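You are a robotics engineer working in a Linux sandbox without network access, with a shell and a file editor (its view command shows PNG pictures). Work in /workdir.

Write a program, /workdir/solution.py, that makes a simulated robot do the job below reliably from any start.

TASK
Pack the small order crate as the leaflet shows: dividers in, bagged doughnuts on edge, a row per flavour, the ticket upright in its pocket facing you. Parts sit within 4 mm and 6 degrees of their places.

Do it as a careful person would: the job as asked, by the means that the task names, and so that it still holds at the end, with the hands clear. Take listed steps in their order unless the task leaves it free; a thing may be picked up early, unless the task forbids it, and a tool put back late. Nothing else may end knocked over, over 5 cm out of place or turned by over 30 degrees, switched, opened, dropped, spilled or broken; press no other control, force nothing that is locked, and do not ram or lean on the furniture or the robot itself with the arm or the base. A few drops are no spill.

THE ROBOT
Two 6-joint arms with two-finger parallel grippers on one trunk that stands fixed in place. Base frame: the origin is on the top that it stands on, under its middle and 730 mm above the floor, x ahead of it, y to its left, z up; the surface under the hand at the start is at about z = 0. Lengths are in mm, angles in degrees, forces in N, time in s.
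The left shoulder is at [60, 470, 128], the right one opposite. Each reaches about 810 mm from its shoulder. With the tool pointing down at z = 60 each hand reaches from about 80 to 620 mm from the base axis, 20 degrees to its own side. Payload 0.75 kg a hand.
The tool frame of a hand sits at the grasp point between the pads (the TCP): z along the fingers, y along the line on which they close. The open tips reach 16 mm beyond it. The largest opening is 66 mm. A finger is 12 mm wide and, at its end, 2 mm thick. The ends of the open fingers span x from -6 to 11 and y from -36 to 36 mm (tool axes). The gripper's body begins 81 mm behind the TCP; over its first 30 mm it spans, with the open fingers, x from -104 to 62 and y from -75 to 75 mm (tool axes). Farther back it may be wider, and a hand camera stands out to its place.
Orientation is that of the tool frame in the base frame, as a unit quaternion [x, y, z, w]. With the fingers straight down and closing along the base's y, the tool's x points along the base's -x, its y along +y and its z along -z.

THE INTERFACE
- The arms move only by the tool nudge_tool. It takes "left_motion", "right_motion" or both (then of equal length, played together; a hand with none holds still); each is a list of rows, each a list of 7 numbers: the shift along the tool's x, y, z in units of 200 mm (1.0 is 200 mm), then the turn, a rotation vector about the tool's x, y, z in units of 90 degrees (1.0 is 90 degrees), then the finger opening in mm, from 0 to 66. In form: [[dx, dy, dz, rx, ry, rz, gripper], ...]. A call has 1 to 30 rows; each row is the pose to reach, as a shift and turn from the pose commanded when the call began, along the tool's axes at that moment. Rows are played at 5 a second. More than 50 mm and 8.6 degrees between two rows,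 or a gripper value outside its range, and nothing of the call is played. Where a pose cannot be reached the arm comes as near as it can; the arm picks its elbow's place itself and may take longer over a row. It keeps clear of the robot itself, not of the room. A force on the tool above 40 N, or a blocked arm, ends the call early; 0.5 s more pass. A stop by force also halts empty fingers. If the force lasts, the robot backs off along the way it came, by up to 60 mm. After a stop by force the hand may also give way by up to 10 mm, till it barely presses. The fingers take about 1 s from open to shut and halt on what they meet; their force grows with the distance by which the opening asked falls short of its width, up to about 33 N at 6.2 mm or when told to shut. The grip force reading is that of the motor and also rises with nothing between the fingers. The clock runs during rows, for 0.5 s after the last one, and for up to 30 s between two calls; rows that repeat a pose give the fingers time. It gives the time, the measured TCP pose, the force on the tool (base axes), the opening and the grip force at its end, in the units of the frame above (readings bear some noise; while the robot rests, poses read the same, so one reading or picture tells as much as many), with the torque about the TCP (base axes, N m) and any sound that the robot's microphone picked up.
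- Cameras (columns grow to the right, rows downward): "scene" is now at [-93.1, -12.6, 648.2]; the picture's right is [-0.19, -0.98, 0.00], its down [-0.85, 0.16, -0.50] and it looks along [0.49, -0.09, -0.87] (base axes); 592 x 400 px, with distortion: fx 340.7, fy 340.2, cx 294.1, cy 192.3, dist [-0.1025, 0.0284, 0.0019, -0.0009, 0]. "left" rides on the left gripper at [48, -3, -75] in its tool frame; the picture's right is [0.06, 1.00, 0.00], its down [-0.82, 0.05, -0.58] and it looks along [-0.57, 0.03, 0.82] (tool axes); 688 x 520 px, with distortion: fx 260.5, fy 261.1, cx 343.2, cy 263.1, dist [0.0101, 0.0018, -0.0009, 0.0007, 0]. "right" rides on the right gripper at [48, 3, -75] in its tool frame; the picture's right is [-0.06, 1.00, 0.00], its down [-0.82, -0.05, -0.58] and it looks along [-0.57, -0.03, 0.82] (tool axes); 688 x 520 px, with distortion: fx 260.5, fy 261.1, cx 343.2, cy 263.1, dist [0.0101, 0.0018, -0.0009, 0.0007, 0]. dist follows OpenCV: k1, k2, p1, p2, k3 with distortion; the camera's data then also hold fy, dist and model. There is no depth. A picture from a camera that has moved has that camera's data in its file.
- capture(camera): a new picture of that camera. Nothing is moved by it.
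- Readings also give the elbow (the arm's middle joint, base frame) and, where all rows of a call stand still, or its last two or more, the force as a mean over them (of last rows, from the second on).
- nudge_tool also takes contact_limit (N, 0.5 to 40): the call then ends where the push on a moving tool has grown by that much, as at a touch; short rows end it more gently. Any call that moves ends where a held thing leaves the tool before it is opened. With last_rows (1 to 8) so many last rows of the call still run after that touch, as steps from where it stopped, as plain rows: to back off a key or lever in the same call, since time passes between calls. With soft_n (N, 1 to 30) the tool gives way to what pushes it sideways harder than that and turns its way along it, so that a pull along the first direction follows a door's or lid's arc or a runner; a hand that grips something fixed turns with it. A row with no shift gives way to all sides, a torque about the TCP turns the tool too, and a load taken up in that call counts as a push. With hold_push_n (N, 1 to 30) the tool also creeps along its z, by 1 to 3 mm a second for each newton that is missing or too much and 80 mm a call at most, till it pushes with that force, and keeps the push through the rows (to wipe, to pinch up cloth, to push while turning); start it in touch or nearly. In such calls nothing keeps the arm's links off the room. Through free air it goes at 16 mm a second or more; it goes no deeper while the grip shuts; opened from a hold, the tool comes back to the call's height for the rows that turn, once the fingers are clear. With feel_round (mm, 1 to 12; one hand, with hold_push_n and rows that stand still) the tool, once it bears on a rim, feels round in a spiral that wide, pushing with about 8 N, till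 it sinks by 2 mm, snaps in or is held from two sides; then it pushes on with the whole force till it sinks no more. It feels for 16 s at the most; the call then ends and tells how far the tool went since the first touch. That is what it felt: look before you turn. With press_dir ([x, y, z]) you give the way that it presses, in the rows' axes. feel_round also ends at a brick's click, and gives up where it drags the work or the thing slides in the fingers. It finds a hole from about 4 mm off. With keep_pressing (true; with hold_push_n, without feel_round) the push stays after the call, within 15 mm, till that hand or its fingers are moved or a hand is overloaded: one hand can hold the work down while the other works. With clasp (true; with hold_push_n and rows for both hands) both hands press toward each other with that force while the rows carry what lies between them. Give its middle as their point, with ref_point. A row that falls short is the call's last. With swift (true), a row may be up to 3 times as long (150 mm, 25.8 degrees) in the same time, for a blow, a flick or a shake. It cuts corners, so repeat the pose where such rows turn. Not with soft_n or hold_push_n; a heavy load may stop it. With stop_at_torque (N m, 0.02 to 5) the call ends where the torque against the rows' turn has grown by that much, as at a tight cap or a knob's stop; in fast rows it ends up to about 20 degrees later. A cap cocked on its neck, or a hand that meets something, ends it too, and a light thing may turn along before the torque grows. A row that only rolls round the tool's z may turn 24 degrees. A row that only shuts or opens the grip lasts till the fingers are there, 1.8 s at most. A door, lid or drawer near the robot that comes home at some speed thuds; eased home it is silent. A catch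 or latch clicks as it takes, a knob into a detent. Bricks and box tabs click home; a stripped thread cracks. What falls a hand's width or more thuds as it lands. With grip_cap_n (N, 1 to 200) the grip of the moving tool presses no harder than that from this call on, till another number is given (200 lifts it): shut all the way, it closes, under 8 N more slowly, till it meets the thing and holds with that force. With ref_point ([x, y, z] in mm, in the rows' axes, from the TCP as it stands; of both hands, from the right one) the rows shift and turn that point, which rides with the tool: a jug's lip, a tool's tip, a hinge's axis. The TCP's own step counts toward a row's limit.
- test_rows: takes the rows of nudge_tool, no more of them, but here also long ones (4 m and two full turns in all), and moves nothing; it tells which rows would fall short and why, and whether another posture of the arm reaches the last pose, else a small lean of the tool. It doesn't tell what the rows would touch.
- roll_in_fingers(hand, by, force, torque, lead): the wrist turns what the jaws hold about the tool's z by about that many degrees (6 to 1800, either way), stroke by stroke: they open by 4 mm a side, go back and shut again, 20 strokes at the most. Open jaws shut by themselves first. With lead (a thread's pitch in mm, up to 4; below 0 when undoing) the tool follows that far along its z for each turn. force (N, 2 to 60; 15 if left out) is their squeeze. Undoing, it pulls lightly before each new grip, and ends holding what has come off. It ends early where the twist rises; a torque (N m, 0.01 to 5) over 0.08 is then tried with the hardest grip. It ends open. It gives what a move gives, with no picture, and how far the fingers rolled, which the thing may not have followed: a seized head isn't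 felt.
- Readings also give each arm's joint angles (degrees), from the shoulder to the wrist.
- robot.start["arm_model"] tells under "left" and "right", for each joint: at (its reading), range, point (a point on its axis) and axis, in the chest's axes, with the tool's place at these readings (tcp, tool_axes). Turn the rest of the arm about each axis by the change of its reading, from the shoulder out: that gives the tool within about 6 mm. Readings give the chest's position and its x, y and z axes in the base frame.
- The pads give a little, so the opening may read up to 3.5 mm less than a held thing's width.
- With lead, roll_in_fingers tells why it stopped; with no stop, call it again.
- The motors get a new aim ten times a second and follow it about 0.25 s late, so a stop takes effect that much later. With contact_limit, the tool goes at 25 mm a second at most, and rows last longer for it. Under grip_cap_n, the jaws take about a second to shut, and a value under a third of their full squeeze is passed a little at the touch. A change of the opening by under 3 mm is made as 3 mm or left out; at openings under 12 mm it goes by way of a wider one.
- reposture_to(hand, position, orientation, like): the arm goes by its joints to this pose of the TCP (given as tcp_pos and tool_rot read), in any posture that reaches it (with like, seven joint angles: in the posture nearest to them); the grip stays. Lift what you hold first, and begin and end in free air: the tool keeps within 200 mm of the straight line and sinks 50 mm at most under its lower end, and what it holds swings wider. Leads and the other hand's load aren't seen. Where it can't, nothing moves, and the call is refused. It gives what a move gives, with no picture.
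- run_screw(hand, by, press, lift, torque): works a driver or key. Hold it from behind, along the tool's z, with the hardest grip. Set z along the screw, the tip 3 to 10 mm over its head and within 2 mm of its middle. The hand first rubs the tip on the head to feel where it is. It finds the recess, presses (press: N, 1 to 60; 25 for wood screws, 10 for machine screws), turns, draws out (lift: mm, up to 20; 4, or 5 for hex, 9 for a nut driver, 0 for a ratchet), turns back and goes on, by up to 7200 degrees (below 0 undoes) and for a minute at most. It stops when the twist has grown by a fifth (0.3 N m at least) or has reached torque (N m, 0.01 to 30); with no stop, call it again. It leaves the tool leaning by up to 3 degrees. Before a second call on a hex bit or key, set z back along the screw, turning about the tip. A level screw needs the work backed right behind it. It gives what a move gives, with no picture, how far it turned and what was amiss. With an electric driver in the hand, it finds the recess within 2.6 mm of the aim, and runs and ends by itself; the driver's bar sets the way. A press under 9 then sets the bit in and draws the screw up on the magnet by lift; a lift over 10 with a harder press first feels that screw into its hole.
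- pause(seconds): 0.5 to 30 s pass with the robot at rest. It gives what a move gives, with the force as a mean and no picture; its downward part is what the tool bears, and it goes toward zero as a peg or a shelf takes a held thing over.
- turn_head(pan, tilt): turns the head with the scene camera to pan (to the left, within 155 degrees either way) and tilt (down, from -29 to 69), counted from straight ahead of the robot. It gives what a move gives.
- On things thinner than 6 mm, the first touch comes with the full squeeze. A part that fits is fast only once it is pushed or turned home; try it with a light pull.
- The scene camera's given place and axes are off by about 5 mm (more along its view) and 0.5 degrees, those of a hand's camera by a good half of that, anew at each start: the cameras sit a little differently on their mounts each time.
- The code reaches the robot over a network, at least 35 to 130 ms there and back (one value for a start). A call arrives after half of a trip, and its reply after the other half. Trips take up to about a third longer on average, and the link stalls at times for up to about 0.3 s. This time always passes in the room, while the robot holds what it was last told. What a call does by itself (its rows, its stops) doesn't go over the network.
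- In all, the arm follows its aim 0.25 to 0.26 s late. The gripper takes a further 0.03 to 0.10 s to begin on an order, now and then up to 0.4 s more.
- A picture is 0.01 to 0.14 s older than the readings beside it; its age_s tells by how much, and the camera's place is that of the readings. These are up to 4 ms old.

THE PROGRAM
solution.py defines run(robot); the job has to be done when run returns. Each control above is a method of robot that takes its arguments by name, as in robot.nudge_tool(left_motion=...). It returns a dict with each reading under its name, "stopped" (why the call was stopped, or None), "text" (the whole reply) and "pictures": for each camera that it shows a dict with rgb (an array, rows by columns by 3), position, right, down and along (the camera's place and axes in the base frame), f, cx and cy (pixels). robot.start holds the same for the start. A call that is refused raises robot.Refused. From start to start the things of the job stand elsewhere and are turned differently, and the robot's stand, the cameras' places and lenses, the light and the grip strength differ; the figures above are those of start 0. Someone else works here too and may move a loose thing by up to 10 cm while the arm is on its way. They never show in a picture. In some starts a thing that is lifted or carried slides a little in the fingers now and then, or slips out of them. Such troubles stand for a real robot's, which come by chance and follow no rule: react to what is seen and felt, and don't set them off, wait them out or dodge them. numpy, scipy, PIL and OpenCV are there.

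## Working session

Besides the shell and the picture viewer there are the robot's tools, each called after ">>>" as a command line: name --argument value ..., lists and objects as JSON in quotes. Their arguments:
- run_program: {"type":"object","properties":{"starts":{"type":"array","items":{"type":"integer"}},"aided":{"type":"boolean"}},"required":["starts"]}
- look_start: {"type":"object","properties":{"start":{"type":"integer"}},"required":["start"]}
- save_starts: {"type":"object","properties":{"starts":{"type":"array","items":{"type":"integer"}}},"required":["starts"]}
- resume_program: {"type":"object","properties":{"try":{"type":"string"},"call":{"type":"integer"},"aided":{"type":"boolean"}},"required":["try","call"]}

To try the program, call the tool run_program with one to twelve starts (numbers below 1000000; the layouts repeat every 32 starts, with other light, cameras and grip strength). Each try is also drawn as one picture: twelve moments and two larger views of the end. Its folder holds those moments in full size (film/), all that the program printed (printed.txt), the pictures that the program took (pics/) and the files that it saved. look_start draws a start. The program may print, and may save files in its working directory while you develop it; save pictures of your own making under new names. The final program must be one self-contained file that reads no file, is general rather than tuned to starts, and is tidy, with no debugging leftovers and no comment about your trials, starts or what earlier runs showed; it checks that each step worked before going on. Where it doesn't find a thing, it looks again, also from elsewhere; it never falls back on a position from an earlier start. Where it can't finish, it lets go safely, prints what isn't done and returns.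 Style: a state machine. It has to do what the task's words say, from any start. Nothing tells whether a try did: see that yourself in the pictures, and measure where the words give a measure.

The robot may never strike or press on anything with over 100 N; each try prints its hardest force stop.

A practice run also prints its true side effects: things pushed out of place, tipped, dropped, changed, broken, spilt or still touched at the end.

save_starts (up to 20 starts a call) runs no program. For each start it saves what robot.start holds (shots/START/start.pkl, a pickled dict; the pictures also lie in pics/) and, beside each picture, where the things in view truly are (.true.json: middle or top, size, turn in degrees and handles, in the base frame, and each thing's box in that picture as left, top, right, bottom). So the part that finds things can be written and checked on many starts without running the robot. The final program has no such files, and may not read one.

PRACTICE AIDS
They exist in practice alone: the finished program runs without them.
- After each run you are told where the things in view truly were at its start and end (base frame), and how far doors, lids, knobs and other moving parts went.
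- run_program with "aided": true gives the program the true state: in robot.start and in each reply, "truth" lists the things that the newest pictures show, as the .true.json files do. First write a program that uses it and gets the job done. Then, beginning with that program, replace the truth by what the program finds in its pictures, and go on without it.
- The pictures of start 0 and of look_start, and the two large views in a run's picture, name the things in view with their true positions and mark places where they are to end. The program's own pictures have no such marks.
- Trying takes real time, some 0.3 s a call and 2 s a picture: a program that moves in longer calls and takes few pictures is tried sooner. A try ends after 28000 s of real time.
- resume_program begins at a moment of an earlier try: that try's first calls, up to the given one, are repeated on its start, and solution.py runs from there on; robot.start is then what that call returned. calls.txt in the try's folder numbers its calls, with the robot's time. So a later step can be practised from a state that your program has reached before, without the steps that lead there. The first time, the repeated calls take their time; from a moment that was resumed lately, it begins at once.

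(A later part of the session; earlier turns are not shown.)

```bash
cd /workdir && cat parts/p8_job.py | sed -n 1,400p
```

```text
# ---------------------------------------------------------------------------- the job

TUCKED = np.array([-10.0, 90, 0, 100])
HEAD_TURNS = (((0, 60), (42, 58), (-42, 58)), ((15, 50), (70, 62), (-70, 62), (-15, 68)))
DITHER = ((0, 0), (0, 1.2), (0, -1.2), (1.2, 0), (-1.2, 0), (0, 2.4), (0, -2.4))
PATIENCE = 14       # troubles in a row before the job is given up
FAINT = 0.12        # a held part that shows less well is not where it is thought to be
MOST_PLANS = 100
MOST_SEATINGS = 4   # of one place
SLANTS = {"divider": (0, 3, -3), "ticket": (0, 4, -4, 8, -8, 12, -12)}
PLAY = (4, 6, 7)    # how far a part may have slid in the fingers: along, down and round
CARD_PLAY = {"divider": (6, 1.5, 2), "ticket": (2, 2, 0.4)}    # in fingers that have just shut


class Job:
    """The states of the job. Each is a method that returns the name of the next."""

    def __init__(self, robot):
        self.robot = robot
        self.balances = {camera: Balance() for camera in ("scene", *SIDES)}
        first = {side: View(side, robot.start["pictures"][side], self.balances[side]) for side in SIDES}
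        self.calibration = Calibration({side: inv(reading_of(robot.start, side)) @ first[side].stated for side in SIDES})
        self.arms = {side: Arm(robot, side, self.calibration) for side in SIDES}
        self.views, self.clutter, self.calibrated, self.disturbed = [], None, False, False
        self.crate = Part(KINDS["crate"], None)
        self.parts, self.trays, self.holders = [], [], {}
        self.suspects, self.cleared, self.traces = [], [], []
        self.packed, self.askew, self.seatings, self.failures = [], set(), Counter(), []
        self.plan, self.grip, self.held_shape, self.seat = NO_PLAN, None, None, None
        self.plans = self.troubles = self.misses = 0

    # ------------------------------------------------------------------ what is known

    @property
    def arm(self):
        return self.arms[self.plan.side]

    @property
    def load(self):
        return NO_LOAD if self.grip is None else load_of(self.plan.part.kind, self.grip)

    def things(self, without=None):
        """The kind and the pose of the crate and of each part, loose or packed."""
        loose = [(part.kind, part.pose) for part in [self.crate] + self.parts if part is not without and part.pose is not None]
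        return loose + [(place.kind, self.crate.pose @ place.pose) for place in self.packed]

    def doughnuts(self):
        return [pose for kind, pose in self.things() if kind.name in FLAVOURS]

    def bodies(self, without=None):
        pieces = [(piece, pose) for kind, pose in self.things(without) for piece in kind.pieces]
        return pieces + [(TRAY, tray) for tray in self.trays] + list(self.holders.values())

    def planner(self, without=None):
        if without is None and self.grip is not None:
            without = self.plan.part
        return Planner(self.calibration, Room(self.clutter, self.bodies(without)), self.failures)

    def open_places(self):
        """The empty places of the first step of the leaflet that has any."""
        steps = ([place for place in step if place not in self.packed] for step in STEPS)
        return next((places for places in steps if places), [])

    def wanted(self, name):
        return sum(place.kind.name == name for place in PLACES if place not in self.packed)

    def lacking(self, name):
        """How many more parts of a kind are wanted than are known."""
        return self.wanted(name) - sum(part.kind.name == name for part in self.parts)

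    def missing(self):
        return [name for name in FLAVOURS if self.lacking(name) > 0]

    def over_crate(self, pose):
        return covers(box(125, 107, 0, 73), self.crate.pose, pose)

    def strays(self):
        """What is loose in the crate: the topmost first, and what leans before what it leans on."""
        parts = [part for part in self.parts if self.over_crate(part.pose) and self.wanted(part.kind.name)]
        return sorted(parts, key=lambda part: -part.pose[2, 3] - 20 * part.fallen)

    def free_places(self, part):
        """The empty places for a part; a doughnut keeps away from where another is loose."""
        others = [other for other in self.strays() if other is not part and part.kind.name in FLAVOURS]
        return [place for place in places_of(part.kind) if place not in self.packed
                and all(gap(other.pose, self.crate.pose @ place.pose) > 45 + 70 * other.fallen for other in others)]

    def holding(self):
        kind = self.plan.part.kind
        return kind.width / 2 - 0.7 < self.arm.width < kind.width + (6 if self.plan.hold.square else 25)

    def may_retry(self):
        """Whether to try the place again with the same grip; each miss pushes a doughnut up in the fingers."""
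        return self.misses < (3 if self.plan.part.kind.name in FLAVOURS else len(DITHER))

    def distrust_hold(self, cost):
        self.failures.append((self.plan.side, self.plan.part.pose @ self.plan.hold.tool, cost))

    def lose_track(self, *poses):
        """Forgets the doughnut of the plan, which is to be sought about these poses."""
        self.parts.remove(self.plan.part)
        self.traces = [pose[:3, 3] for pose in poses]
        self.suspects, self.cleared = self.traces[:], []
        self.disturbed |= any(gap(pose, self.crate.pose) < 170 for pose in poses)

    def unpack(self, place, pose):
        self.packed.remove(place)
        self.parts.append(Part(place.kind, pose))

    # ------------------------------------------------------------------ seeing

    def look(self, camera):
        view = View(camera, self.robot.capture(camera=camera)["pictures"][camera], self.balances[camera])
        if self.grip is not None and camera == self.plan.side and self.plan.part.kind.name in FLAVOURS:
            bag = view.pixels(apply(inv(self.grip @ self.calibration.mount(camera)), 1.15 * BUN))
            view.maps["hand"] = np.maximum(view["robot"], filled(view.rgb.shape[:2], bag))
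        return self.calibration.correct(view)

    def see_fingers(self, view, opening):
        """Learns from the fingers how the camera sits on the hand."""
        expected = self.calibration.expect(lambda: inv(self.calibration.mount(view.camera)), spread(0.1, 0.1, 0.1, 0.02, 0.02, 0.02))
        found = fit(view, finger_shape(opening), *expected[:2])
        note(self, "fingers", view, found)
        if found.share > 0.4:
            self.calibration.learn(expected, found)

    def see_crate(self, view, least, rounds=3):
        """Learns from the crate; gives its pose as this view has it, or None if it does not show."""
        def model():
            return inv(self.calibration.camera(view)) @ self.calibration.crate()

        lever = carry(inv(model()))
        expected = self.calibration.expect(model, lever @ Calibration.UNMODELLED @ lever.T)
        dividers = [place.pose for place in STEPS[0] if place in self.packed and place is not self.plan.place]
        found = fit(view, divided(crate_shape, dividers), *expected[:2], divided(crate_outline, dividers), rounds)
        note(self, "crate", view, found, expected[0])
        if found.share < least:
            return None
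        self.calibration.learn(expected, found)
        self.crate.pose = self.calibration.crate()
        return self.calibration.correct(view).pose @ found.pose

    def follow_crate(self, view, least=0.38):
        """The pose of the crate, which may have been nudged, in a view of a hand."""
        for sigma, sigma_yaw, rounds, share in ((1.5, 0.6, 3, 0.55), (8, 4, 9, least)):
            self.calibration.loosen_crate(sigma, sigma_yaw)
            crate = self.see_crate(view, share, rounds)
            if crate is not None:
                return crate
        raise Trouble("the crate is not where it was")

    def follow_part(self, part, sigma, sigma_yaw, must_show=True):
        """Corrects, with the working hand's camera, the pose of a loose part."""
        view = self.look(self.plan.side)
        if part is self.crate:
            self.follow_crate(view, 0.33)
            return
        if part.fallen:
            hide_behind(view, self.bodies(part), part.pose[:3, 3])
        look = part.kind.packed_look if self.over_crate(part.pose) else part.kind.loose_look
        found = recognise(view, look, part.pose, on_table(sigma, sigma_yaw, along=4 if part.kind.name == "divider" else 1), 3)
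        note(self, "part", view, found, part.pose)
        if found.score > (0.15 if part.fallen else 0.22):
            part.pose = found.pose
        elif must_show:
            raise Trouble(f"the {part.kind.name} is not where it was")

    def follow_grip(self, view, play=PLAY):
        """Corrects how the part sits in the fingers; tells how well it shows."""
        kind, mount = self.plan.part.kind, self.calibration.mount(view.camera)
        if not self.holding():
            raise Trouble(f"the {kind.name} has left the fingers")
        guess, pinch = inv(self.grip @ mount), self.grip @ frame(PINCH)

        def fitted(swung, along, down, swing):
            doubt = carry(pinch) @ spread(along, 0.2, down, 0.3, swing, 0.3) @ carry(pinch).T
            found = fit(view, self.held_shape, guess @ pinch @ turn(1, swung) @ inv(pinch), doubt, rounds=3)
            return found._replace(score=found.score - (swung / swing) ** 2 / 2)

        still = fitted(0, 0.7, 0.7, 0.4)
        slid = max((fitted(swung, *play) for swung in ((0,) if still.share > 0.2 else (0, -20, 20))), key=lambda f: f.score)
        moved_by = norm(apply(inv(guess) @ slid.pose, kind.body) - kind.body, axis=1).mean()
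        best = slid if slid.score > still.score + 5 else still
        found = best if moved_by > 1.7 + kind.width / 40 else still
        note(self, "held", view, found, guess, still, slid)
        if found.share > 0.2:
            self.grip = inv(mount @ found.pose)
        return best.share

    def see_swing(self, seat):
        """Holds the ticket over the doughnuts, where the head sees how it has swung; tells whether it did.

        The hand's camera has the ticket edge-on and cannot tell a swing from a shift.
        """
        arm = self.arm
        self.go_to(arm.side, self.above(self.crate.pose @ shift(y=-120) @ seat @ self.grip, 65))
        self.robot.turn_head(pan=float(np.arctan2(arm.tool[1, 3], arm.tool[0, 3]) / RAD), tilt=55)
        view = self.look("scene")
        guess, pinch = arm.tool @ inv(self.grip), self.grip @ frame(PINCH)
        doubt = carry(pinch) @ spread(4, 1, 6, 0.5, 5, 0.5) @ carry(pinch).T
        fits = [locate(view, ticket_shape, guess @ pinch @ turn(1, swung) @ inv(pinch), doubt, rounds=1) for swung in range(-30, 31, 10)]
        found = max(fits, key=lambda f: f.score)
        note(self, "shown", view, found, guess, arm.tool)
        swung = between(guess @ pinch, found.pose @ pinch)[4]
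        if found.share > 0.5 and abs(swung) > 2.5:
            self.grip = pinch @ turn(1, -swung) @ inv(pinch) @ self.grip
        return found.share > 0.5

    def has_entered(self):
        """Whether both ends of the held part are inside their place; one may have caught on the rim and swung."""
        place, kind = self.plan.place, self.plan.part.kind
        shows = self.follow_grip(self.look(self.plan.side)) > FAINT
        feet = apply(place.pose @ inv(self.seat) @ self.arm.tool @ inv(self.grip), kind.body[kind.body[:, 2] < 0])[:, 2]
        note(self, "feet", None, feet[::2] - place.mouth)
        if kind.name in CARD_PLAY:
            return shows and feet.max() < place.mouth - 4 and np.ptp(feet) < kind.body[-1, 0] / 5
        return shows and feet.max() < place.mouth - 6

    def verify(self, views, places):
        """Counts a part as loose again if it does not sit in its place, going by the view that shows it best."""
        crates, empty = [self.follow_crate(view) for view in views], []
        for place in places:
            seats = [crate @ place.pose for crate in crates]
            fits = [recognise(view, place.kind.packed_look, seat, on_table(3, 4), 3) for view, seat in zip(views, seats)]
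            best = np.argmax([found.score for found in fits])
            miss = inv(seats[best]) @ fits[best].pose
            if len(views) > 1:
                miss = misfit([(view, inv(view.pose) @ seat) for view, seat in zip(views, seats)], place.kind, miss)
                note(self, "misfit", None, change_of(miss))
            note(self, "check", views[best], fits[best], seats[best], place)
            if fits[best].score < 0.08:
                empty.append(place)
            elif not off_seat(place.kind, change_of(miss)):
                self.askew.discard(place)
            elif self.seatings[place] < MOST_SEATINGS:
                self.unpack(place, seats[best] @ miss)
            else:
                self.askew.add(place)
        if empty:
            self.packed = [place for place in self.packed if place not in empty]
            self.traces, self.cleared, self.disturbed = [(self.crate.pose @ place.pose)[:3, 3] for place in empty], [], True
            raise Trouble(f"{empty[0].name} is not in its place")

    def look_around(self, thoroughly):
        """Takes new views of the table: with the head, and if need be with the hands too."""
        self.views = []
        for pan, tilt in HEAD_TURNS[0] + HEAD_TURNS[1] * thoroughly:
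            self.robot.turn_head(pan=pan, tilt=tilt)
            self.views.append(self.look("scene"))
        if self.clutter is None:
            self.clutter = clutter_of(self.views, [])
        for side, waist, roll in product(SIDES * thoroughly, (0, 45, 90), (0, 160)):
            joints = np.r_[waist * -np.sign(SHOULDERS[side][1]), TUCKED, roll]
            if self.grip is None and self.planner().strain(side, joints) < 3:
                self.go(side, joints)
                self.views.append(self.look(side))

    def spot_crate(self):
        """Finds the crate anew in the views."""
        before = self.crate.pose
        for view in self.views:
            pose = find_crate(view)
            if pose is not None:
                flipped = before is not None and abs(wrap(yaw_of(pose) - yaw_of(before))) > 90
                self.calibration.set_crate(pose @ turn(2, 180 * flipped), 12, 1.5)
                if self.see_crate(view, 0.25) is not None:
                    return
        raise Trouble("the crate is not in sight")

    def spot(self, count, apart, avoid, finder, *arguments):
        """The poses, `apart` from each other and from those to `avoid`, of what a finder finds in the views.

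        The head's views come first; those of the hands only make up the count.
        """
        poses = []
        for from_head in (True, False):
            if from_head or len(poses) < count:
                fits = [found for view in self.views if (view.camera == "scene") == from_head for found in finder(view, *arguments)]
                poses += [found.pose for found in distinct(fits, apart) if all(gap(found.pose, other) > apart for other in poses + avoid)]
        return poses

    def spot_doughnuts(self, before, known):
        """Finds the doughnuts that stand where they stood `before`; one that seems new is only suspected."""
        new = []
        for flavour in FLAVOURS:
            for pose in self.spot(self.wanted(flavour), 35, known, find_doughnuts, flavour):
                same = [old for old in before if old.kind.name == flavour and gap(old.pose, pose) < 18]
                if same or not before or flavour == "blueberry":
                    raised = any(covers(TRAY, tray, pose) for tray in self.trays)
                    self.parts += same[:1] or [Part(KINDS[flavour], upright(pose, 36 + TRAY[0, 2] * raised))]
                else:
                    new.append((flavour, pose[:3, 3]))
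        self.suspect([(200 * (flavour not in self.missing()), spot) for flavour, spot in new])

    def suspect(self, leads):
        """Picks the spots to examine, from pairs of a doubt (mm) and a spot, and from whatever looks like a bun."""
        for view in self.views:
            mark_strays(view, self.doughnuts())
            leads += [(200 if view.camera == "scene" else 400, spot) for spot in blobs(view, "stray", 35, 400, 9000)
                      if self.clutter[tuple(cells_of(spot))] < 140]
        leads = [(doubt + min((norm((spot - trace)[:2]) for trace in self.traces), default=0), spot)
                 for doubt, spot in leads + [(370, trace) for trace in self.traces]]
        ranks = [Fit(frame(spot), None, -doubt - 600 * sum(norm((spot - other)[:2]) < 45 for other in self.cleared), 0) for doubt, spot in leads]
        self.suspects = [rank.pose[:3, 3] for rank in distinct(ranks, 45)[:5]]

    def map_table(self):
        """Finds the loose things in the views, and how high the rest may be."""
        self.views = [self.calibration.correct(view) for view in self.views]
        before, self.parts = self.parts, [part for part in self.parts if part.fallen or self.over_crate(part.pose)]
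        known = [part.pose for part in self.parts] + [self.crate.pose @ place.pose for place in self.packed]
        self.trays = self.spot(0, 160, [], find_trays, self.crate.pose)
        self.spot_doughnuts(before, known)
        count = self.lacking("divider")
        for pose in self.spot(1, 100, [self.crate.pose], find_dividers, count)[:1] if count else []:
            self.parts += [Part(KINDS["divider"], pose @ shift(y=offset)) for offset in divider_offsets(count)]
            if count == 2:
                self.holders["divider"] = DIVIDER_HOLDER, pose
        others = known + [part.pose for part in self.parts] + [pose for name, (_, pose) in self.holders.items() if name != "ticket"]
        for pose in self.spot(1, 42, others, find_tickets)[:1] if self.lacking("ticket") else []:
            self.parts.append(Part(KINDS["ticket"], pose @ turn(2, 180 * (yaw_of(pose) > 0))))
            self.holders["ticket"] = TICKET_BLOCK, pose
        clutter = clutter_of(self.views, self.bodies())
        self.clutter = np.where(self.clutter > TALLEST, self.clutter, np.minimum(clutter, self.clutter)) if before else clutter
        note(self, "map", None, None)

    # ------------------------------------------------------------------ moving

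    def go(self, side, joints):
        """Moves an arm through the open, once the other is out of its way."""
        for arm, end in [(other, HOME) for other in self.arms.values() if other.side != side] + [(self.arms[side], joints)]:
            if abs(arm.posture - end).max() > 0.5:
                arm.travel(self.planner().route(arm.side, arm.posture, end, self.load if arm.side == self.plan.side else NO_LOAD))

    def go_to(self, side, tool):
        self.go(side, self.calibration.joints(side, tool))

    def above(self, tool, rise):
        high = self.planner().above(self.plan.side, tool, rise, self.load)[1]
        if high is None:
            raise Trouble("the place is out of reach")
        return high

    def withdraw(self, rise, way=Z):
        """Goes straight out from between things, then on to the height for carrying."""
        start = frame(35 * way) @ self.calibration.tool(self.plan.side, self.arm.posture)
        self.arm.glide(start, 5, free=False)
        high = self.planner().above(self.plan.side, start, rise - 35 * way[2], self.load)[1]
        self.arm.glide(shift(z=rise - 35 * way[2]) @ start if high is None else high, 12)

    def hover(self, pose):
        """Brings the held part to a pose, ready to go on straight down."""
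        for _ in range(3):
            self.arm.settle(pose @ self.grip)
            miss = change_of(inv(pose) @ self.arm.tool @ inv(self.grip))
            if abs(miss[1]) < 0.7 and abs(miss[0]) < 1.1:
                break
        note(self, "hover", None, miss)

    def find_slot(self, pose):
        """Lowers the held card into its holder."""
        for aim in (pose @ shift(*dither) for dither in DITHER):
            self.arm.glide(aim @ shift(z=40) @ self.grip, 8, free=False)
            self.hover(aim @ shift(z=25))
            if self.arm.lower(aim @ self.grip, 7):
                break
            self.arm.rest()

    def view_of(self, side, middle, distance, tilt, lean, roll):
        """Takes a view of a point with a hand that is, as far as it can be, tilted across its arm and leant along it.

        Close to the arm's foot the hand is turned round, to look back at the point from farther out.
        """
        way = middle - SHOULDERS[side]
        base = frame(middle) @ turn(2, np.arctan2(way[1], way[0]) / RAD)
        turns = [(0, turn(2, roll) @ shift(x=25)), *((4, turn(2, angle) @ shift(x=100)) for angle in (-150, -100, 100, 150))]
        poses = [(cost + ((leant - lean) / 30) ** 2 + 3 * (1 - share), base @ turn(0, tilt * share) @ turn(1, -leant) @ DOWN @ turned @ shift(z=-distance))
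                 for cost, turned in turns for leant in range(-20, 65, 5) for share in (1, 0.5, 0)]
        self.go(side, self.planner().easiest(side, poses))
        return self.look(side)

    def view_crate(self, side, tilt=0, roll=0):
        return self.view_of(side, apply(self.crate.pose, 40 * Z), 190, tilt, 0, roll)

    def nearest_first(self):
        return sorted(SIDES, key=lambda side: gap(frame(SHOULDERS[side]), self.crate.pose))

    # ------------------------------------------------------------------ the states

    def start(self):
        for arm in self.arms.values():
            arm.travel([np.r_[arm.goal[0], TUCKED, arm.goal[5]], HOME])
        return "survey"

    def survey(self):
        if self.clutter is not None:
            self.go(SIDES[0], HOME)
        self.look_around(thoroughly=self.troubles > 2)
        self.spot_crate()
        if not self.calibrated:
            self.clutter = clutter_of(self.views, self.bodies())
```

```bash
cd /workdir && cat parts/p8_job.py | sed -n 400,760p
```

```text
            self.clutter = clutter_of(self.views, self.bodies())
            return "calibrate"
        if self.grip is None:
            self.map_table()
        return "choose"

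    def calibrate(self):
        """Each hand looks at its fingers and, from three sides, at the crate."""
        pocket = 0
        for side in self.nearest_first():
            sightings = 0
            for tilt, roll, opening in ((0, 0, 66), (14, 50, 41), (-14, -50, 54), (10, -25, 66), (-10, 25, 48)):
                if sightings < 3:
                    self.arms[side].opening = opening
                    view = self.view_crate(side, tilt, roll)
                    self.see_fingers(view, self.arms[side].width)
                    self.views.append(view)
                    crate = self.see_crate(view, 0.55, 9)
                    if crate is not None:
                        sightings += 1
                        pocket += sum(sign * shown(view, "blue", crate, (0, sign * 101, 71), (30, 1.5, 1)) for sign in (1, -1))
            if sightings < 2:
                raise Trouble(f"the {side} camera does not make out the crate")
        note(self, "pocket", None, pocket)
        self.calibration.state[Calibration.CRATE][2] += 180 * (pocket < 0)
        self.crate.pose, self.calibrated = self.calibration.crate(), True
        self.map_table()
        return "choose"

    def choose(self):
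        places, strays = self.open_places(), self.strays()
        self.plans += 1
        if places and self.plans > MOST_PLANS:
            return "give_up"
        if self.grip is not None:
            return self.choose_for_held()
        self.plan = NO_PLAN
        if self.suspects and self.missing():
            return "examine"
        if strays:
            plan = self.choose_in_crate(strays[0])
        elif not places or self.disturbed and self.packed:
            return "inspect"
        else:
            plan = self.choose_part(places)
            if not self.packed and (plan.cost > HOPELESS or abs(wrap(yaw_of(self.crate.pose) - POCKET_FAR)) > 15):
                plan = self.planner(self.crate).turning(self.crate, self.parts)
        note(self, "plan", None, plan)
        if plan.cost > HOPELESS + 3 * self.troubles:
            raise Trouble("no arm can make the next move")
        self.plan, self.misses = plan, 0
        return "approach"

    def choose_part(self, places):
        """A fallen doughnut comes first, unless it is hard to get at."""
        kind, crate = places[0].kind, self.crate.pose
        parts = [part for part in self.parts if part.kind is kind or part.fallen and self.wanted(part.kind.name)]
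        if not parts:
            raise Trouble(f"no {kind.name} is in sight")
        plan = cheapest(self.planner(part).righting(part, crate) for part in parts if part.fallen)
        standing_parts = [part for part in parts if not part.fallen]
        if plan.cost > 4 * RELAY_COST and standing_parts:
            move = self.planner().next_move(standing_parts, places, crate)
            if move.cost > 6 * RELAY_COST and kind.name in FLAVOURS:
                move = cheapest([move, *(self.planner(part).freeing(part) for part in standing_parts)])
            return move if move.cost < max(plan.cost, HOPELESS) else plan
        return plan

    def choose_in_crate(self, part):
        """Deals with a part that is loose in the crate; doughnuts that hem a fallen one in are taken out first."""
        def hems_in(pose):
            return (abs((pose - part.pose)[:3, 3] @ crate[:3, :3]) < (35, 85, 45)).all()

        crate, planner, places = self.crate.pose, self.planner(part), self.free_places(part)
        if not part.fallen:
            return planner.next_move([part], places, crate) if places else planner.clearing(part, crate)
        plans = [planner.righting(part, crate)]
        if plans[0].cost > 5 * RELAY_COST:
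            for place in self.packed[:]:
                if place.kind.name in FLAVOURS and hems_in(crate @ place.pose):
                    self.unpack(place, crate @ place.pose)
            plans += [self.planner(other).clearing(other, crate) for other in self.parts if not other.fallen and hems_in(other.pose)]
        return cheapest(plans)

    def choose_for_held(self):
        """Packs what is in the hand if it can; else a doughnut goes to a stop, and a card back to where it stood."""
        planner, held = self.planner(), self.plan._replace(cost=0, hold=self.plan.hold._replace(tool=self.grip, held=self.grip))
        plan = cheapest(planner.packing([held], place, self.crate.pose) for place in self.free_places(held.part))
        if plan.cost < HOPELESS and held.hold.square and self.may_retry():
            self.plan = plan._replace(hold=self.plan.hold)
            return "align"
        if self.plan.place:
            self.distrust_hold(4)
            self.plan = self.plan._replace(goal=held.part.pose, place=None)
        if held.part.kind.name in FLAVOURS:
            stop = planner.relay([held], places_of(held.part.kind)[0], self.crate.pose)
            self.plan = self.plan._replace(goal=stop.goal if stop.cost < HOPELESS else self.plan.goal)
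        return "set_down"

    def examine(self):
        """Looks closely, from three sides, where a missing doughnut is suspected."""
        near = np.r_[self.suspects.pop(0)[:2], 50]
        self.cleared.append(near)
        side = min(SIDES, key=lambda side: abs(norm((near - SHOULDERS[side])[:2]) - 340))
        self.arms[side].opening = 66
        views = [self.view_of(side, near, 170, tilt, lean, (0, 30, -30)[self.troubles % 3]) for tilt, lean in ((25, 15), (0, -15), (-25, 15))]
        fits = {flavour: find_fallen(views, flavour, near, self.doughnuts()) for flavour in self.missing()}
        flavour = max(fits, key=lambda name: fits[name].score)
        note(self, "examine", None, (views, flavour, near, self.doughnuts(), fits[flavour]))
        if fits[flavour].score > 0.2:
            self.parts.append(Part(KINDS[flavour], settled(fits[flavour].pose)))
        return "choose"

    def approach(self):
        """Looks at the part from above; plans anew if it is not as it was thought to be."""
        part, hold = self.plan.part, self.plan.hold
        before = part.pose
        self.arm.opening = part.kind.opening
        high = self.calibration.joints(self.plan.side, self.above(part.pose @ hold.tool @ shift(z=-50), rise_of(part.kind, part.pose) - 40))
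        if self.planner().cut_off(self.plan.side, high):
            self.distrust_hold(HOPELESS)
            return "choose"
        self.go(self.plan.side, high)
        self.follow_part(part, 7, 10)
        if gap(before, part.pose) > 15 or norm(between(before, part.pose)[3:]) > 12:
            return "choose"
        if not self.arm.allows([shift(z=height) @ part.pose @ hold.tool for height in (50, 25, -2)]):
            self.distrust_hold(HOPELESS)
            return "choose"
        return hold.state

    def grasp(self):
        part, hold, arm = self.plan.part, self.plan.hold, self.arm
        tips = apply(part.pose @ hold.tool, [(PINCH[0], side * (part.kind.opening / 2 + 6), -4) for side in (-1, 1)])
        up = unit(Z - part.pose[2, 1] * part.pose[:3, 1])
        if self.planner(part).room.clearance(np.c_[tips, (6, 6)]) < 6:
            arm.opening = min(part.kind.opening, part.kind.width + 8)
        arm.glide(frame(25 * up) @ part.pose @ hold.tool @ shift(z=-25), 12)
        self.follow_part(part, 2, 3, must_show=not part.fallen)
        arm.settle(frame((30 + 10 * (part is self.crate)) * up) @ part.pose @ hold.tool)
        if not arm.lower(part.pose @ hold.tool, 3):
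            raise Trouble(f"the fingers landed on the {part.kind.name}")
        arm.rest()
        arm.grip(0, part.kind.force)
        note(self, "grasp", None, arm.width)
        if not self.holding():
            raise Trouble(f"the fingers missed the {part.kind.name}")
        self.grip = hold.tool @ moved(between(part.pose @ hold.tool, arm.tool) * ([1, 0, 1, 0, 1, 0] if hold.square else 1))
        self.held_shape = part.kind.held_shape
        if part.kind.name in FLAVOURS and hold.square:
            view = self.look(arm.side)
            note(self, "reference", view, None, inv(self.grip @ self.calibration.mount(arm.side)))
            self.held_shape = tailored(view, self.held_shape, inv(self.grip @ self.calibration.mount(arm.side)))
        elif part.kind.name in CARD_PLAY and self.follow_grip(self.look(arm.side), CARD_PLAY[part.kind.name]) < 0.3:
            self.grip = None
            raise Trouble(f"the {part.kind.name} does not sit in the fingers as it should")
        self.withdraw(rise_of(part.kind, part.pose))
        return "align" if self.plan.place else "set_down"

    def scoop(self):
        """Tips a flat doughnut up: one finger presses on its far half and goes on, till the other has it from below."""
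        part, hold, arm = self.plan.part, self.plan.hold, self.arm
        arm.opening = OPENINGS[hold.state]
        arm.glide(shift(z=35) @ part.pose @ hold.tool, 12)
        self.follow_part(part, 2, 3, must_show=False)
        self.distrust_hold(1)
        start = part.pose @ hold.tool
        arm.settle(start)
        arm.stroke(stroke_of(part, hold), 4, 4)
        note(self, "stroke", None, change_of(inv(start) @ arm.tool))
        lifted = shift(z=25) @ arm.tool
        for _ in range(2):
            with suppress(Stopped):    # the doughnut may turn in the fingers, which feels like losing it
                arm.grip(0, 6)
                note(self, "scoop", None, arm.width)
                arm.glide(lifted, 3, free=False)
        if self.holding():
            self.grip = scooped(hold, arm.width)
        else:
            arm.grip(66)
            self.lose_track(part.pose)
        self.withdraw(rise_of(part.kind, part.pose) - 25)
        return "choose"

    def drag(self):
        """Slides a doughnut along with the fingertips."""
        part, hold, arm = self.plan.part, self.plan.hold, self.arm
        arm.opening = OPENINGS[hold.state]
        arm.glide(shift(z=35) @ part.pose @ hold.tool, 12)
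        self.distrust_hold(2)
        arm.settle(part.pose @ hold.tool)
        arm.stroke((self.plan.goal - part.pose)[:3, 3], 5)
        arm.rest()
        self.withdraw(rise_of(part.kind, part.pose))
        self.lose_track(self.plan.goal)
        return "choose"

    def set_down(self):
        part, goal, arm = self.plan.part, self.plan.goal, self.arm
        self.go_to(arm.side, self.above(goal @ self.grip, rise_of(part.kind, goal)))
        if not self.holding():
            raise Trouble(f"the {part.kind.name} has left the fingers")
        if self.plan.hold.state == "scoop":
            self.grip = scooped(self.plan.hold, arm.width)
        elif part is not self.crate and self.plan.hold.square:
            self.follow_grip(self.look(arm.side))
        note(self, "carried", None, None)
        if part.kind.name in CARD_PLAY:
            self.find_slot(goal)
        else:
            arm.glide(shift(z=25) @ goal @ self.grip, 10)
            arm.lower(shift(z=-1) @ goal @ self.grip, 4)
        arm.rest()
        righted, part.pose = part.fallen, levelled(arm.tool @ inv(self.grip), goal)
        arm.grip(66 if righted else part.kind.opening)
        self.grip = None
        self.withdraw(rise_of(part.kind, goal), unit(Z - righted * arm.tool[:3, 2]))
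        if righted:
            self.lose_track(part.pose)
        if part is self.crate:
            self.calibration.set_crate(part.pose, 5, 3)
            self.follow_crate(self.view_crate(arm.side))
        return "choose"

    def align(self):
        """Brings the part over its place, and sees how the two lie to each other; a card may have to go in aslant."""
        place, arm, kind = self.plan.place, self.arm, self.plan.part.kind
        seat = min((place.pose @ side for side in kind.turns), key=lambda pose: abs(between(self.plan.goal, self.crate.pose @ pose)[5]))
        play = (*PLAY[:2], 1.5) if kind.name == "ticket" and self.see_swing(seat) else PLAY
        tools = [shift(z=rise_of(kind, seat)) @ self.crate.pose @ step @ seat @ self.grip for step in (place.aside, SAME)]
        easy = [tool for tool in tools if self.planner().strain_at(arm.side, tool, self.load) < 5]
        self.go_to(arm.side, easy[0] if easy else self.above(tools[1], 0))
        view = self.look(arm.side)
        seat = self.follow_crate(view) @ seat
        if self.follow_grip(view, play) > FAINT or not self.misses:
            for slant in SLANTS.get(kind.name, (0,)):
                self.seat = seat @ aslant(kind, slant)
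                if arm.allows([shift(z=height) @ self.seat @ self.grip for height in (50, 25, -2)]):
                    note(self, "slant", None, slant)
                    return "insert"
            self.distrust_hold(HOPELESS)
        self.misses = len(DITHER)
        return "choose"

    def insert(self):
        place, arm, kind = self.plan.place, self.arm, self.plan.part.kind
        depth = place.mouth - place.pose[2, 3] - kind.body[:, 2].min()
        seat = self.seat @ shift(*DITHER[self.misses])

        def tool(height):
            return shift(z=height) @ seat @ self.grip

        self.hover(shift(z=depth + 7) @ seat)
        entered = arm.lower(tool(depth - 12), 5) and self.has_entered()
        note(self, "entered", None, entered)
        seated = entered and (arm.lower(tool(0), 1.5) or arm.tool[2, 3] - tool(0)[2, 3] < 4)
        note(self, "seated", None, seated)
        arm.rest()
        if entered and not seated and kind.name in CARD_PLAY:    # wedged askew, it drops in once it is let go
            seated, self.disturbed = self.has_entered(), True
        if not self.holding():
            raise Trouble(f"the {kind.name} has left the fingers")
        if not seated:
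            self.disturbed |= kind.name in FLAVOURS
            arm.glide(tool(depth + 20), 5, free=False)
            self.misses += 1
            return "align" if self.may_retry() else "choose"
        return "release"

    def release(self):
        """Lets go; the part counts as packed unless the check says otherwise."""
        self.arm.grip(max(self.plan.part.kind.width + 6, 14))
        self.parts.remove(self.plan.part)
        self.packed.append(self.plan.place)
        self.seatings[self.plan.place] += 1
        self.grip = None
        self.withdraw(75)
        return "check"

    def check(self):
        self.verify([self.look(self.plan.side)], [self.plan.place])
        self.troubles = 0
        return "choose"

    def inspect(self):
        """Looks over all that is packed: at the end, and when something may have hit it."""
        side = self.nearest_first()[0]
        self.arms[side].opening, self.disturbed = 66, False
        self.verify([self.view_crate(side, tilt, roll) for tilt, roll in ((10, 35), (-10, -35))], self.packed[:])
        return "choose" if self.open_places() else "finish"

    def recover(self):
        """Frees the working hand from whatever it is among. A card that is lost over its place may have dropped into it."""
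        if self.plan.side:
            arm, part, place = self.arm, self.plan.part, self.plan.place
            arm.rest()
            arm.pause(6)    # a light grip is slow to shut on nothing
            traces = [part.pose]
            if self.grip is None:
                self.distrust_hold(4)
            elif not self.holding():
                if place and part.kind.name in CARD_PLAY and gap(arm.tool @ inv(self.grip), self.crate.pose @ place.pose) < 10:
                    self.disturbed = True
                    return "release"
                self.grip, traces = None, [arm.tool, part.pose]
            elif not place:
                self.failures.append((arm.side, self.plan.goal @ self.grip, 4))
            if self.grip is None and part in self.parts and part.kind.name in FLAVOURS:
                self.lose_track(*traces)
            if self.grip is None and arm.opening == 0:
                arm.grip(part.kind.opening)
            self.calibrated &= part is not self.crate or self.grip is not None    # it may have come down any way round
            if arm.tool[2, 3] < 150:
                self.withdraw(max(170 - arm.tool[2, 3], 40))
            if self.grip is None:
                self.plan = NO_PLAN
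        return "survey" if self.troubles <= PATIENCE else "give_up"

    def give_up(self):
        """Puts back what is in the hand."""
        if self.grip is not None:
            if self.plan.place:
                self.plan = self.plan._replace(goal=self.plan.part.pose, place=None)
            self.set_down()
        return "finish"

    def finish(self):
        if self.clutter is not None:
            self.go(SIDES[0], HOME)
        return "report"

    def report(self):
        missing = [place.name for place in PLACES if place not in self.packed or place in self.askew]
        print(f"Not done: {', '.join(missing)}." if missing else "The crate is packed.")


def run(robot):
    job, state = Job(robot), "start"
    while state:
        try:
            state = getattr(job, state)()
        except (Trouble, robot.Refused) as trouble:
            note(job, "TROUBLE", None, f"{state}: {trouble}")
            print(f"Trouble in the state {state}: {trouble}.")
            job.troubles += 1
            state = "recover" if job.troubles <= PATIENCE + 3 else "report"
```

```bash
cd /workdir && cat parts/p4_shapes.py; cat t_n.py; ls runs/056_start260 runs/056_start260/pics | head -30; grep -n "divider" runs/056_start260/notes.txt | head -40
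```

```text
# ---------------------------------------------------------------------------- the things' shapes

# The crate's origin is on the table under its middle; x runs along it, y toward the pocket.
CRATE = np.array([125.0, 96.5, 69.0])     # half length, half width, height
WALL, SLOT_X = 3.0, 41.5


def crate_walls():
    """Each wall's outward normal, its direction, its distance from the middle and its half length."""
    return [(sign * np.eye(3)[k], np.eye(3)[1 - k], CRATE[k], CRATE[1 - k]) for k in (0, 1) for sign in (-1, 1)]


def box(half_x, half_y, low, high):
    return np.array(list(product((-half_x, half_x), (-half_y, half_y), (low, high))), float)


CRATE_PIECES = [box(*CRATE[:2], 0, WALL), *(box(*(abs(way) * half + abs(out) * WALL / 2)[:2], 0, CRATE[2]) + out * (far - WALL / 2)
                                            for out, way, far, half in crate_walls()), box(40, 3, 40, 73) + 100 * Y]


def crate_edges():
    """The rim, the feet of the walls, and the windows and ribs with the normals of their faces."""
    top, rim, feet, detail, faces = Z * CRATE[2], [], [], [], []
    for out, way, far, half in crate_walls():
        rim.append((out * far - way * half + top, out * far + way * half + top, -out))
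        rim.append((out * (far - WALL) - way * (half - WALL) + top, out * (far - WALL) + way * (half - WALL) + top, out))
        feet.append((out * far - way * half, out * far + way * half, Z))
        count, pitch, width = (10, 16.05, 12.07) if out[0] else (14, 15.54, 11.66)
        for column, row, face in product((np.arange(count) - (count - 1) / 2) * pitch, range(3), (out, -out)):
            if out[0] or abs(abs(column) - SLOT_X) > 14:
                sill = out * far + (face - out) * WALL / 2 + way * column + Z * (17 + 15.38 * row)
                side, up = way * width / 2, Z * 11.4
                detail += [(sill - side, sill + side, -face), (sill - side + up, sill + side + up, 0 * Z)]
                detail += [(sill + k * side + up / 2, sill + k * side + up, 0 * Z) for k in (-1, 1)]
                faces += [(face, face), (face, face), (face, -way), (face, way)]
    for x, sign, k in product((-SLOT_X, SLOT_X), (-1, 1), (-1, 1)):
        back, front = sign * (CRATE[1] - WALL), sign * (CRATE[1] - WALL - 7)
        for half, inward in ((6.1, -k * X), (3.9, k * X)):
            detail.append(((x + k * half, back, CRATE[2]), (x + k * half, front, CRATE[2]), inward))
            faces.append((Z, Z))
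        for low, (half, face) in product(range(10, 60, 10), ((6.1, -k * X), (2.4, k * X))):
            detail.append(((x + k * half, front, low), (x + k * half, front, low + 10), 0 * Z))
            faces.append((-sign * Y, face))
    return (lines(rim, "light", "not crate"), lines(feet, "not table", "not crate", 8),
            lines(detail, "light", "not crate", 99), np.array(faces))


CRATE_RIM, CRATE_FEET, CRATE_DETAIL, CRATE_FACES = crate_edges()


def crate_outline(eye):
    points = CRATE_FEET.points
    facing = ((abs(points[:, :2]) > CRATE[:2] - 0.1) & (eye[:2] * np.sign(points[:, :2]) > CRATE[:2] + 10)).any(1)
    return [CRATE_RIM, only(CRATE_FEET, facing)]


def crate_shape(eye):
    points = CRATE_DETAIL.points
    sight = unit(eye - points)
    facing = (np.einsum("nij,nj->ni", CRATE_FACES, sight) > [0.2, 0.02]).all(1)
    at_rim = points[:, :2] + sight[:, :2] * ((CRATE[2] - points[:, 2:]) / np.maximum(sight[:, 2:], 0.01))
    inside = (abs(points[:, :2]) < CRATE[:2] - 1).all(1)
    return crate_outline(eye) + [only(CRATE_DETAIL, facing & (~inside | (abs(at_rim) < CRATE[:2] - WALL).all(1)))]


# The tip, the inner and the outer edge of a finger as its camera sees them; y counts from the pad.
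FINGER = np.array([[(10.3, -0.1, 16.55), (4.9, -0.05, 16.85), -Y],
                   [(-3.0, 0.42, 11.6), (-24.44, 6.44, -46.8), -Y],
                   [(9.44, 3.2, 13.24), (18.61, 24.07, -33.41), Y]])


def finger_shape(opening):
    finger = FINGER + np.array([1, 1, 0])[:, None] * Y * opening / 2
    edges = lines(np.r_[finger, finger * [1, -1, 1]], "bright", "nothing", 2.0)
    return lambda eye: [edges]


# A part's origin is its middle; x runs along it, y through its faces and z up.
FLAVOURS = ("strawberry", "chocolate", "pineapple", "blueberry")
DOUGHNUT = box(36, 20.5, -36, 36)
DOUGHNUT_PIECES = [box(36, 20.5, -22, 22), box(36, 11, -36, 36)]    # the bag narrows toward its top and its foot
BUN = np.array([(radius * np.cos(angle), side * y, radius * np.sin(angle))
                for radius, y in ((34.0, 4), (31.5, 11), (25, 16), (15, 18.5)) for side in (-1, 1)
                for angle in np.arange(0, 360, 10) * RAD])
BAND_HALF_WIDTH = 10.5
BAND_WING = np.array([(0, 20.0, 20.0), (0, 19.0, 25.0), (0, 16.5, 30.7), (0, 12.0, 35.0)])
BAND_FOLD = np.r_[BAND_WING, BAND_WING[::-1] * [1, -1, 1]]
BAND_NORMALS = unit(np.cross(X, BAND_FOLD[:-1] - BAND_FOLD[1:]))
# Points of the surface with their normals.
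BAND_SKIN = np.array([(point + x * X, normal) for x in (-6, 0, 6) for point, normal in zip((BAND_FOLD[1:] + BAND_FOLD[:-1]) / 2, BAND_NORMALS)])
BUN_SKIN = np.array([(point, unit(point * [1, 3, 1])) for point in BUN[::4] if abs(point[0]) > BAND_HALF_WIDTH + 4 or point[2] < 12])


def doughnut_shape(flavour):
    """The bun's silhouette and the edges of the band that is folded over its top."""
    fold, normals, wing = BAND_FOLD, BAND_NORMALS, X * BAND_HALF_WIDTH
    sides = np.array([[(a + k * wing, b + k * wing, -k * X) for k in (-1, 1)] for a, b in zip(fold, fold[1:])])
    folds = np.array([(point - wing, point + wing, inward) for point, inward in zip(fold[1:], -normals[1:] - normals[:-1])])

    def shape(eye):
        facing = (unit(eye - fold[1:]) * normals).sum(1) > 0.05
        bun = outline(BUN, eye, "warm", 3.5)
        bare = (abs(bun.points[:, 0]) > BAND_HALF_WIDTH + 7) | (bun.points[:, 2] < -10)
        band = np.r_[sides[facing].reshape(-1, 3, 3), folds[facing[:-1] != facing[1:]]]
        return [only(bun, bare), lines(band, flavour, spacing=2.5)]
    return shape


DIVIDER, DIVIDER_HOLDER, DIVIDER_PITCH = box(92.5, 2, -38, 38), box(60, 38, -46, -20), 40.0
TICKET, TICKET_BLOCK = box(35, 1, -31, 31), box(39, 20, -39, -15)
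TRAY = box(86, 95, 4, 16)


def corners(body, eye, feature, count):
    """A box's edges along y, for an eye that is near and looks along its x: all that then fix its x and z."""
    middle, across = body.mean(0), Y * body[:, 1].max() / 2
    rims, creases = [], []
    for corner in body[body[:, 1] > 0] * (1, 0, 1) if 3 * abs(eye[1]) < norm(eye) < 320 else []:
        facing = ((eye - corner) * (corner - middle) > 0).sum()
        rims += [(corner - across, corner + across, unit(middle - corner))] * int(facing == 1)
        creases += [(corner - across, corner + across, 0 * Z)] * int(facing == 2)
    return [lines(group, name, "nothing", 2 * across[1] / count) for group, name in ((rims, feature), (creases, "light"))]


def divider_shape(eye):
    side = Y * np.sign(eye[1])
    crease = [(2 * side + (-90, 0, 38), 2 * side + (90, 0, 38), -side)] if abs(eye[1]) > 8 else []
    return [outline(DIVIDER, eye, "blue", 3), lines(crease, "light"), *corners(DIVIDER, eye, "blue", 8)]


def divider_pair_shape(eye):
    return [edges for side in (-1, 1) for edges in placed(divider_shape, shift(y=side * DIVIDER_PITCH / 2))(eye)]


def divided(crate, dividers):
    """A shape of the crate with the tops of dividers at these poses, which show even when it is full."""
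    def shape(eye):
        cards = [edges for pose in dividers for edges in placed(divider_shape, pose)(eye)[:2]]
        return crate(eye) + [only(edges, edges.points[:, 2] > CRATE[2] + 9)._replace(cover="hand") for edges in cards]
    return shape


def ticket_shape(eye):
    return [outline(TICKET, eye, "paper", 2), *corners(TICKET, eye, "paper", 8)]


def ticket_in_block_shape(eye):
    block = outline(TICKET_BLOCK, eye, "wood", 3)
    crossing = block.points + (eye - block.points) * (block.points[:, 1:2] / (block.points[:, 1:2] - eye[1] + 1e-9))
    hidden = (block.points[:, 1] * eye[1] < 0) & (abs(eye[1]) > 1) & (abs(crossing) < TICKET[-1] + 2).all(1)
    return [*(only(edges, edges.points[:, 2] > -13) for edges in ticket_shape(eye)),
            only(block, ~hidden), corners(TICKET_BLOCK, eye, "wood", 10)[1]]


def held_card_shape(body, feature):
    """A card as the camera of the hand that holds it sees it: a strip, of which mainly the ends tell."""
    return lambda eye: [outline(body, eye, feature, 16), corners(body, eye, feature, 10)[0]]


def tray_shape(eye):
    return [outline(TRAY, eye, "not table", 5, "not crate")]


from dev import *
import sys
class Run:
    def __init__(s,run):
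        s.dir=glob.glob(f'runs/{run}*')[0];s.L=pickle.load(open(s.dir+'/log.pkl','rb'))
        fs=[f for f in sorted(glob.glob(s.dir+'/pics/*.png'),key=lambda f:int(os.path.basename(f).split('_')[0])) if not os.path.basename(f).startswith('000')]
        caps=[(l[1],l[3]['camera']) for l in s.L if l[0]=='call' and l[2]=='capture']
        s.files={};k=0
        for n,c in caps:
            while k<len(fs) and c not in os.path.basename(fs[k]): k+=1
            if k<len(fs): s.files[n]=(c,fs[k]);k+=1
        s.bal={}
    def view(s,n):
        c,f=s.files[n]
        if c not in s.bal:
            s.bal[c]=Balance()
            for cc,ff in [x for x in s.files.values() if x[0]==c][:8]: s.bal[c].correct(pic(ff)['rgb'])
        v=View(c,pic(f),s.bal[c])
        for l in s.L:
            if l[0]!='call' and l[1]==n: v.pose,v.doubt=l[3],l[4]
        return v
    def notes(s,n=None,what=None): return [l for l in s.L if l[0]!='call' and (n is None or l[1]==n) and (what is None or l[0]==what)]
    def overlay(s,n,sc=1):
        v=s.view(n);im=canvas(v,sc)
        for l in s.notes(n):
            if not l[5]: continue
            P=l[5][0]
            if l[0]=='crate': dots(im,v,crate_shape,P,sc,(255,0,255))
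            elif l[0]=='held': dots(im,v,KINDS[l[7]].held_shape,P,sc,(0,255,255))
            elif l[0] in('part','check'): dots(im,v,(KINDS[l[7]].loose_look if l[0]=='part' else KINDS[l[7]].packed_look).shape,inv(v.pose)@P,sc,(255,0,0))
        cv2.putText(im,str(n),(5,20),0,.7,(0,255,255),2)
        return im
    def truth(s,n): 
        T=None
        for l in s.L:
            if l[0]=='call' and l[1]<=n: T=l[4].get('truth',T)
        return T
    def reply(s,n): return [l for l in s.L if l[0]=='call' and l[1]==n][0][4]
def true_pose(t):
    n = t["name"]
    if "order crate" in n: return standing(*t["centre"][:2], 0, t["yaw"]) @ shift(y=-3.5)
    return standing(*t["centre"], t["yaw"] + 90 * n.endswith("divider"))
if __name__=='__main__':
    R=Run(sys.argv[1]);sc=float(os.environ.get('SC',1))
    grid([R.overlay(int(n),sc) for n in sys.argv[2:]],int(os.environ.get('C',2)))
runs/056_start260:
calls.txt
film
film.png
log.pkl
notes.txt
pics
printed.txt
solution.py

runs/056_start260/pics:
000_left.json
000_left.png
000_right.json
000_right.png
000_scene.json
000_scene.png
007_scene.json
007_scene.png
009_scene.json
009_scene.png
011_scene.json
011_scene.png
014_right.json
014_right.png
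016_right.json
016_right.png
019_right.json
019_right.png
025_left.json
27:      divider [ 263.4 -577.9] true-err [ 4.5  1.3  0.  -0.2] tilt 0 
28:      divider [ 246.  -541.9] true-err [ 4.1  1.5  0.  -0.2] tilt 0 
37:[49] plan divider [ 263.4 -577.9] right lean 0 True grasp rest 1 cost 0.0 the left divider true-err [ 4.5  1.3  0.  -0.2] tilt 0
56:[85] check the left divider 0.73 score 0.64 [-1.8  0.3 -0.1] true-err [-0.5 -0.3 -0.8  0. ] tilt 0
57:[85] plan divider [ 246.  -541.9] right lean 0 True grasp rest 1 cost 0.0 the right divider true-err [ 4.1  1.5  0.  -0.2] tilt 0
77:[120] check the right divider 0.68 score 0.68 [ 0.1 -0.3 -0.2] true-err [  7.1  -0.7 -32.5   0. ] tilt 23
155:[265] check the left divider 0.51 score 0.46 [0.2 0.  0.1] true-err [-0.3 -0.9 -0.6 -0. ] tilt 0
157:[265] check the right divider 0.70 score 0.70 [-3.9 -3.1  1.3] true-err [  6.    0.3 -32.8   0. ] tilt 24
175:[298] check the left divider 0.51 score 0.47 [0.2 0.  0.1] true-err [-0.3  0.2 -0.8  0. ] tilt 0
177:[298] check the right divider 0.84 score 0.84 [-4.  -2.7  1.2] true-err [  6.    1.3 -32.9  -0. ] tilt 24
217:[360] check the left divider 0.52 score 0.39 [ 0.1 -0.   0.2] true-err [ 0.3  0.7 -0.7 -0.2] tilt 0
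219:[360] check the right divider 0.81 score 0.81 [-3.8 -2.9  1.3] true-err [  5.9   1.1 -32.8   0. ] tilt 24
348:[633] check the left divider 0.53 score 0.21 [0.2 0.  0.1] true-err [-0.6  0.6 -0.8 -0.1] tilt 0
350:[633] check the right divider 0.82 score 0.82 [-3.7 -0.2  0.1] true-err [  5.7   0.1 -32.9   0. ] tilt 23
```

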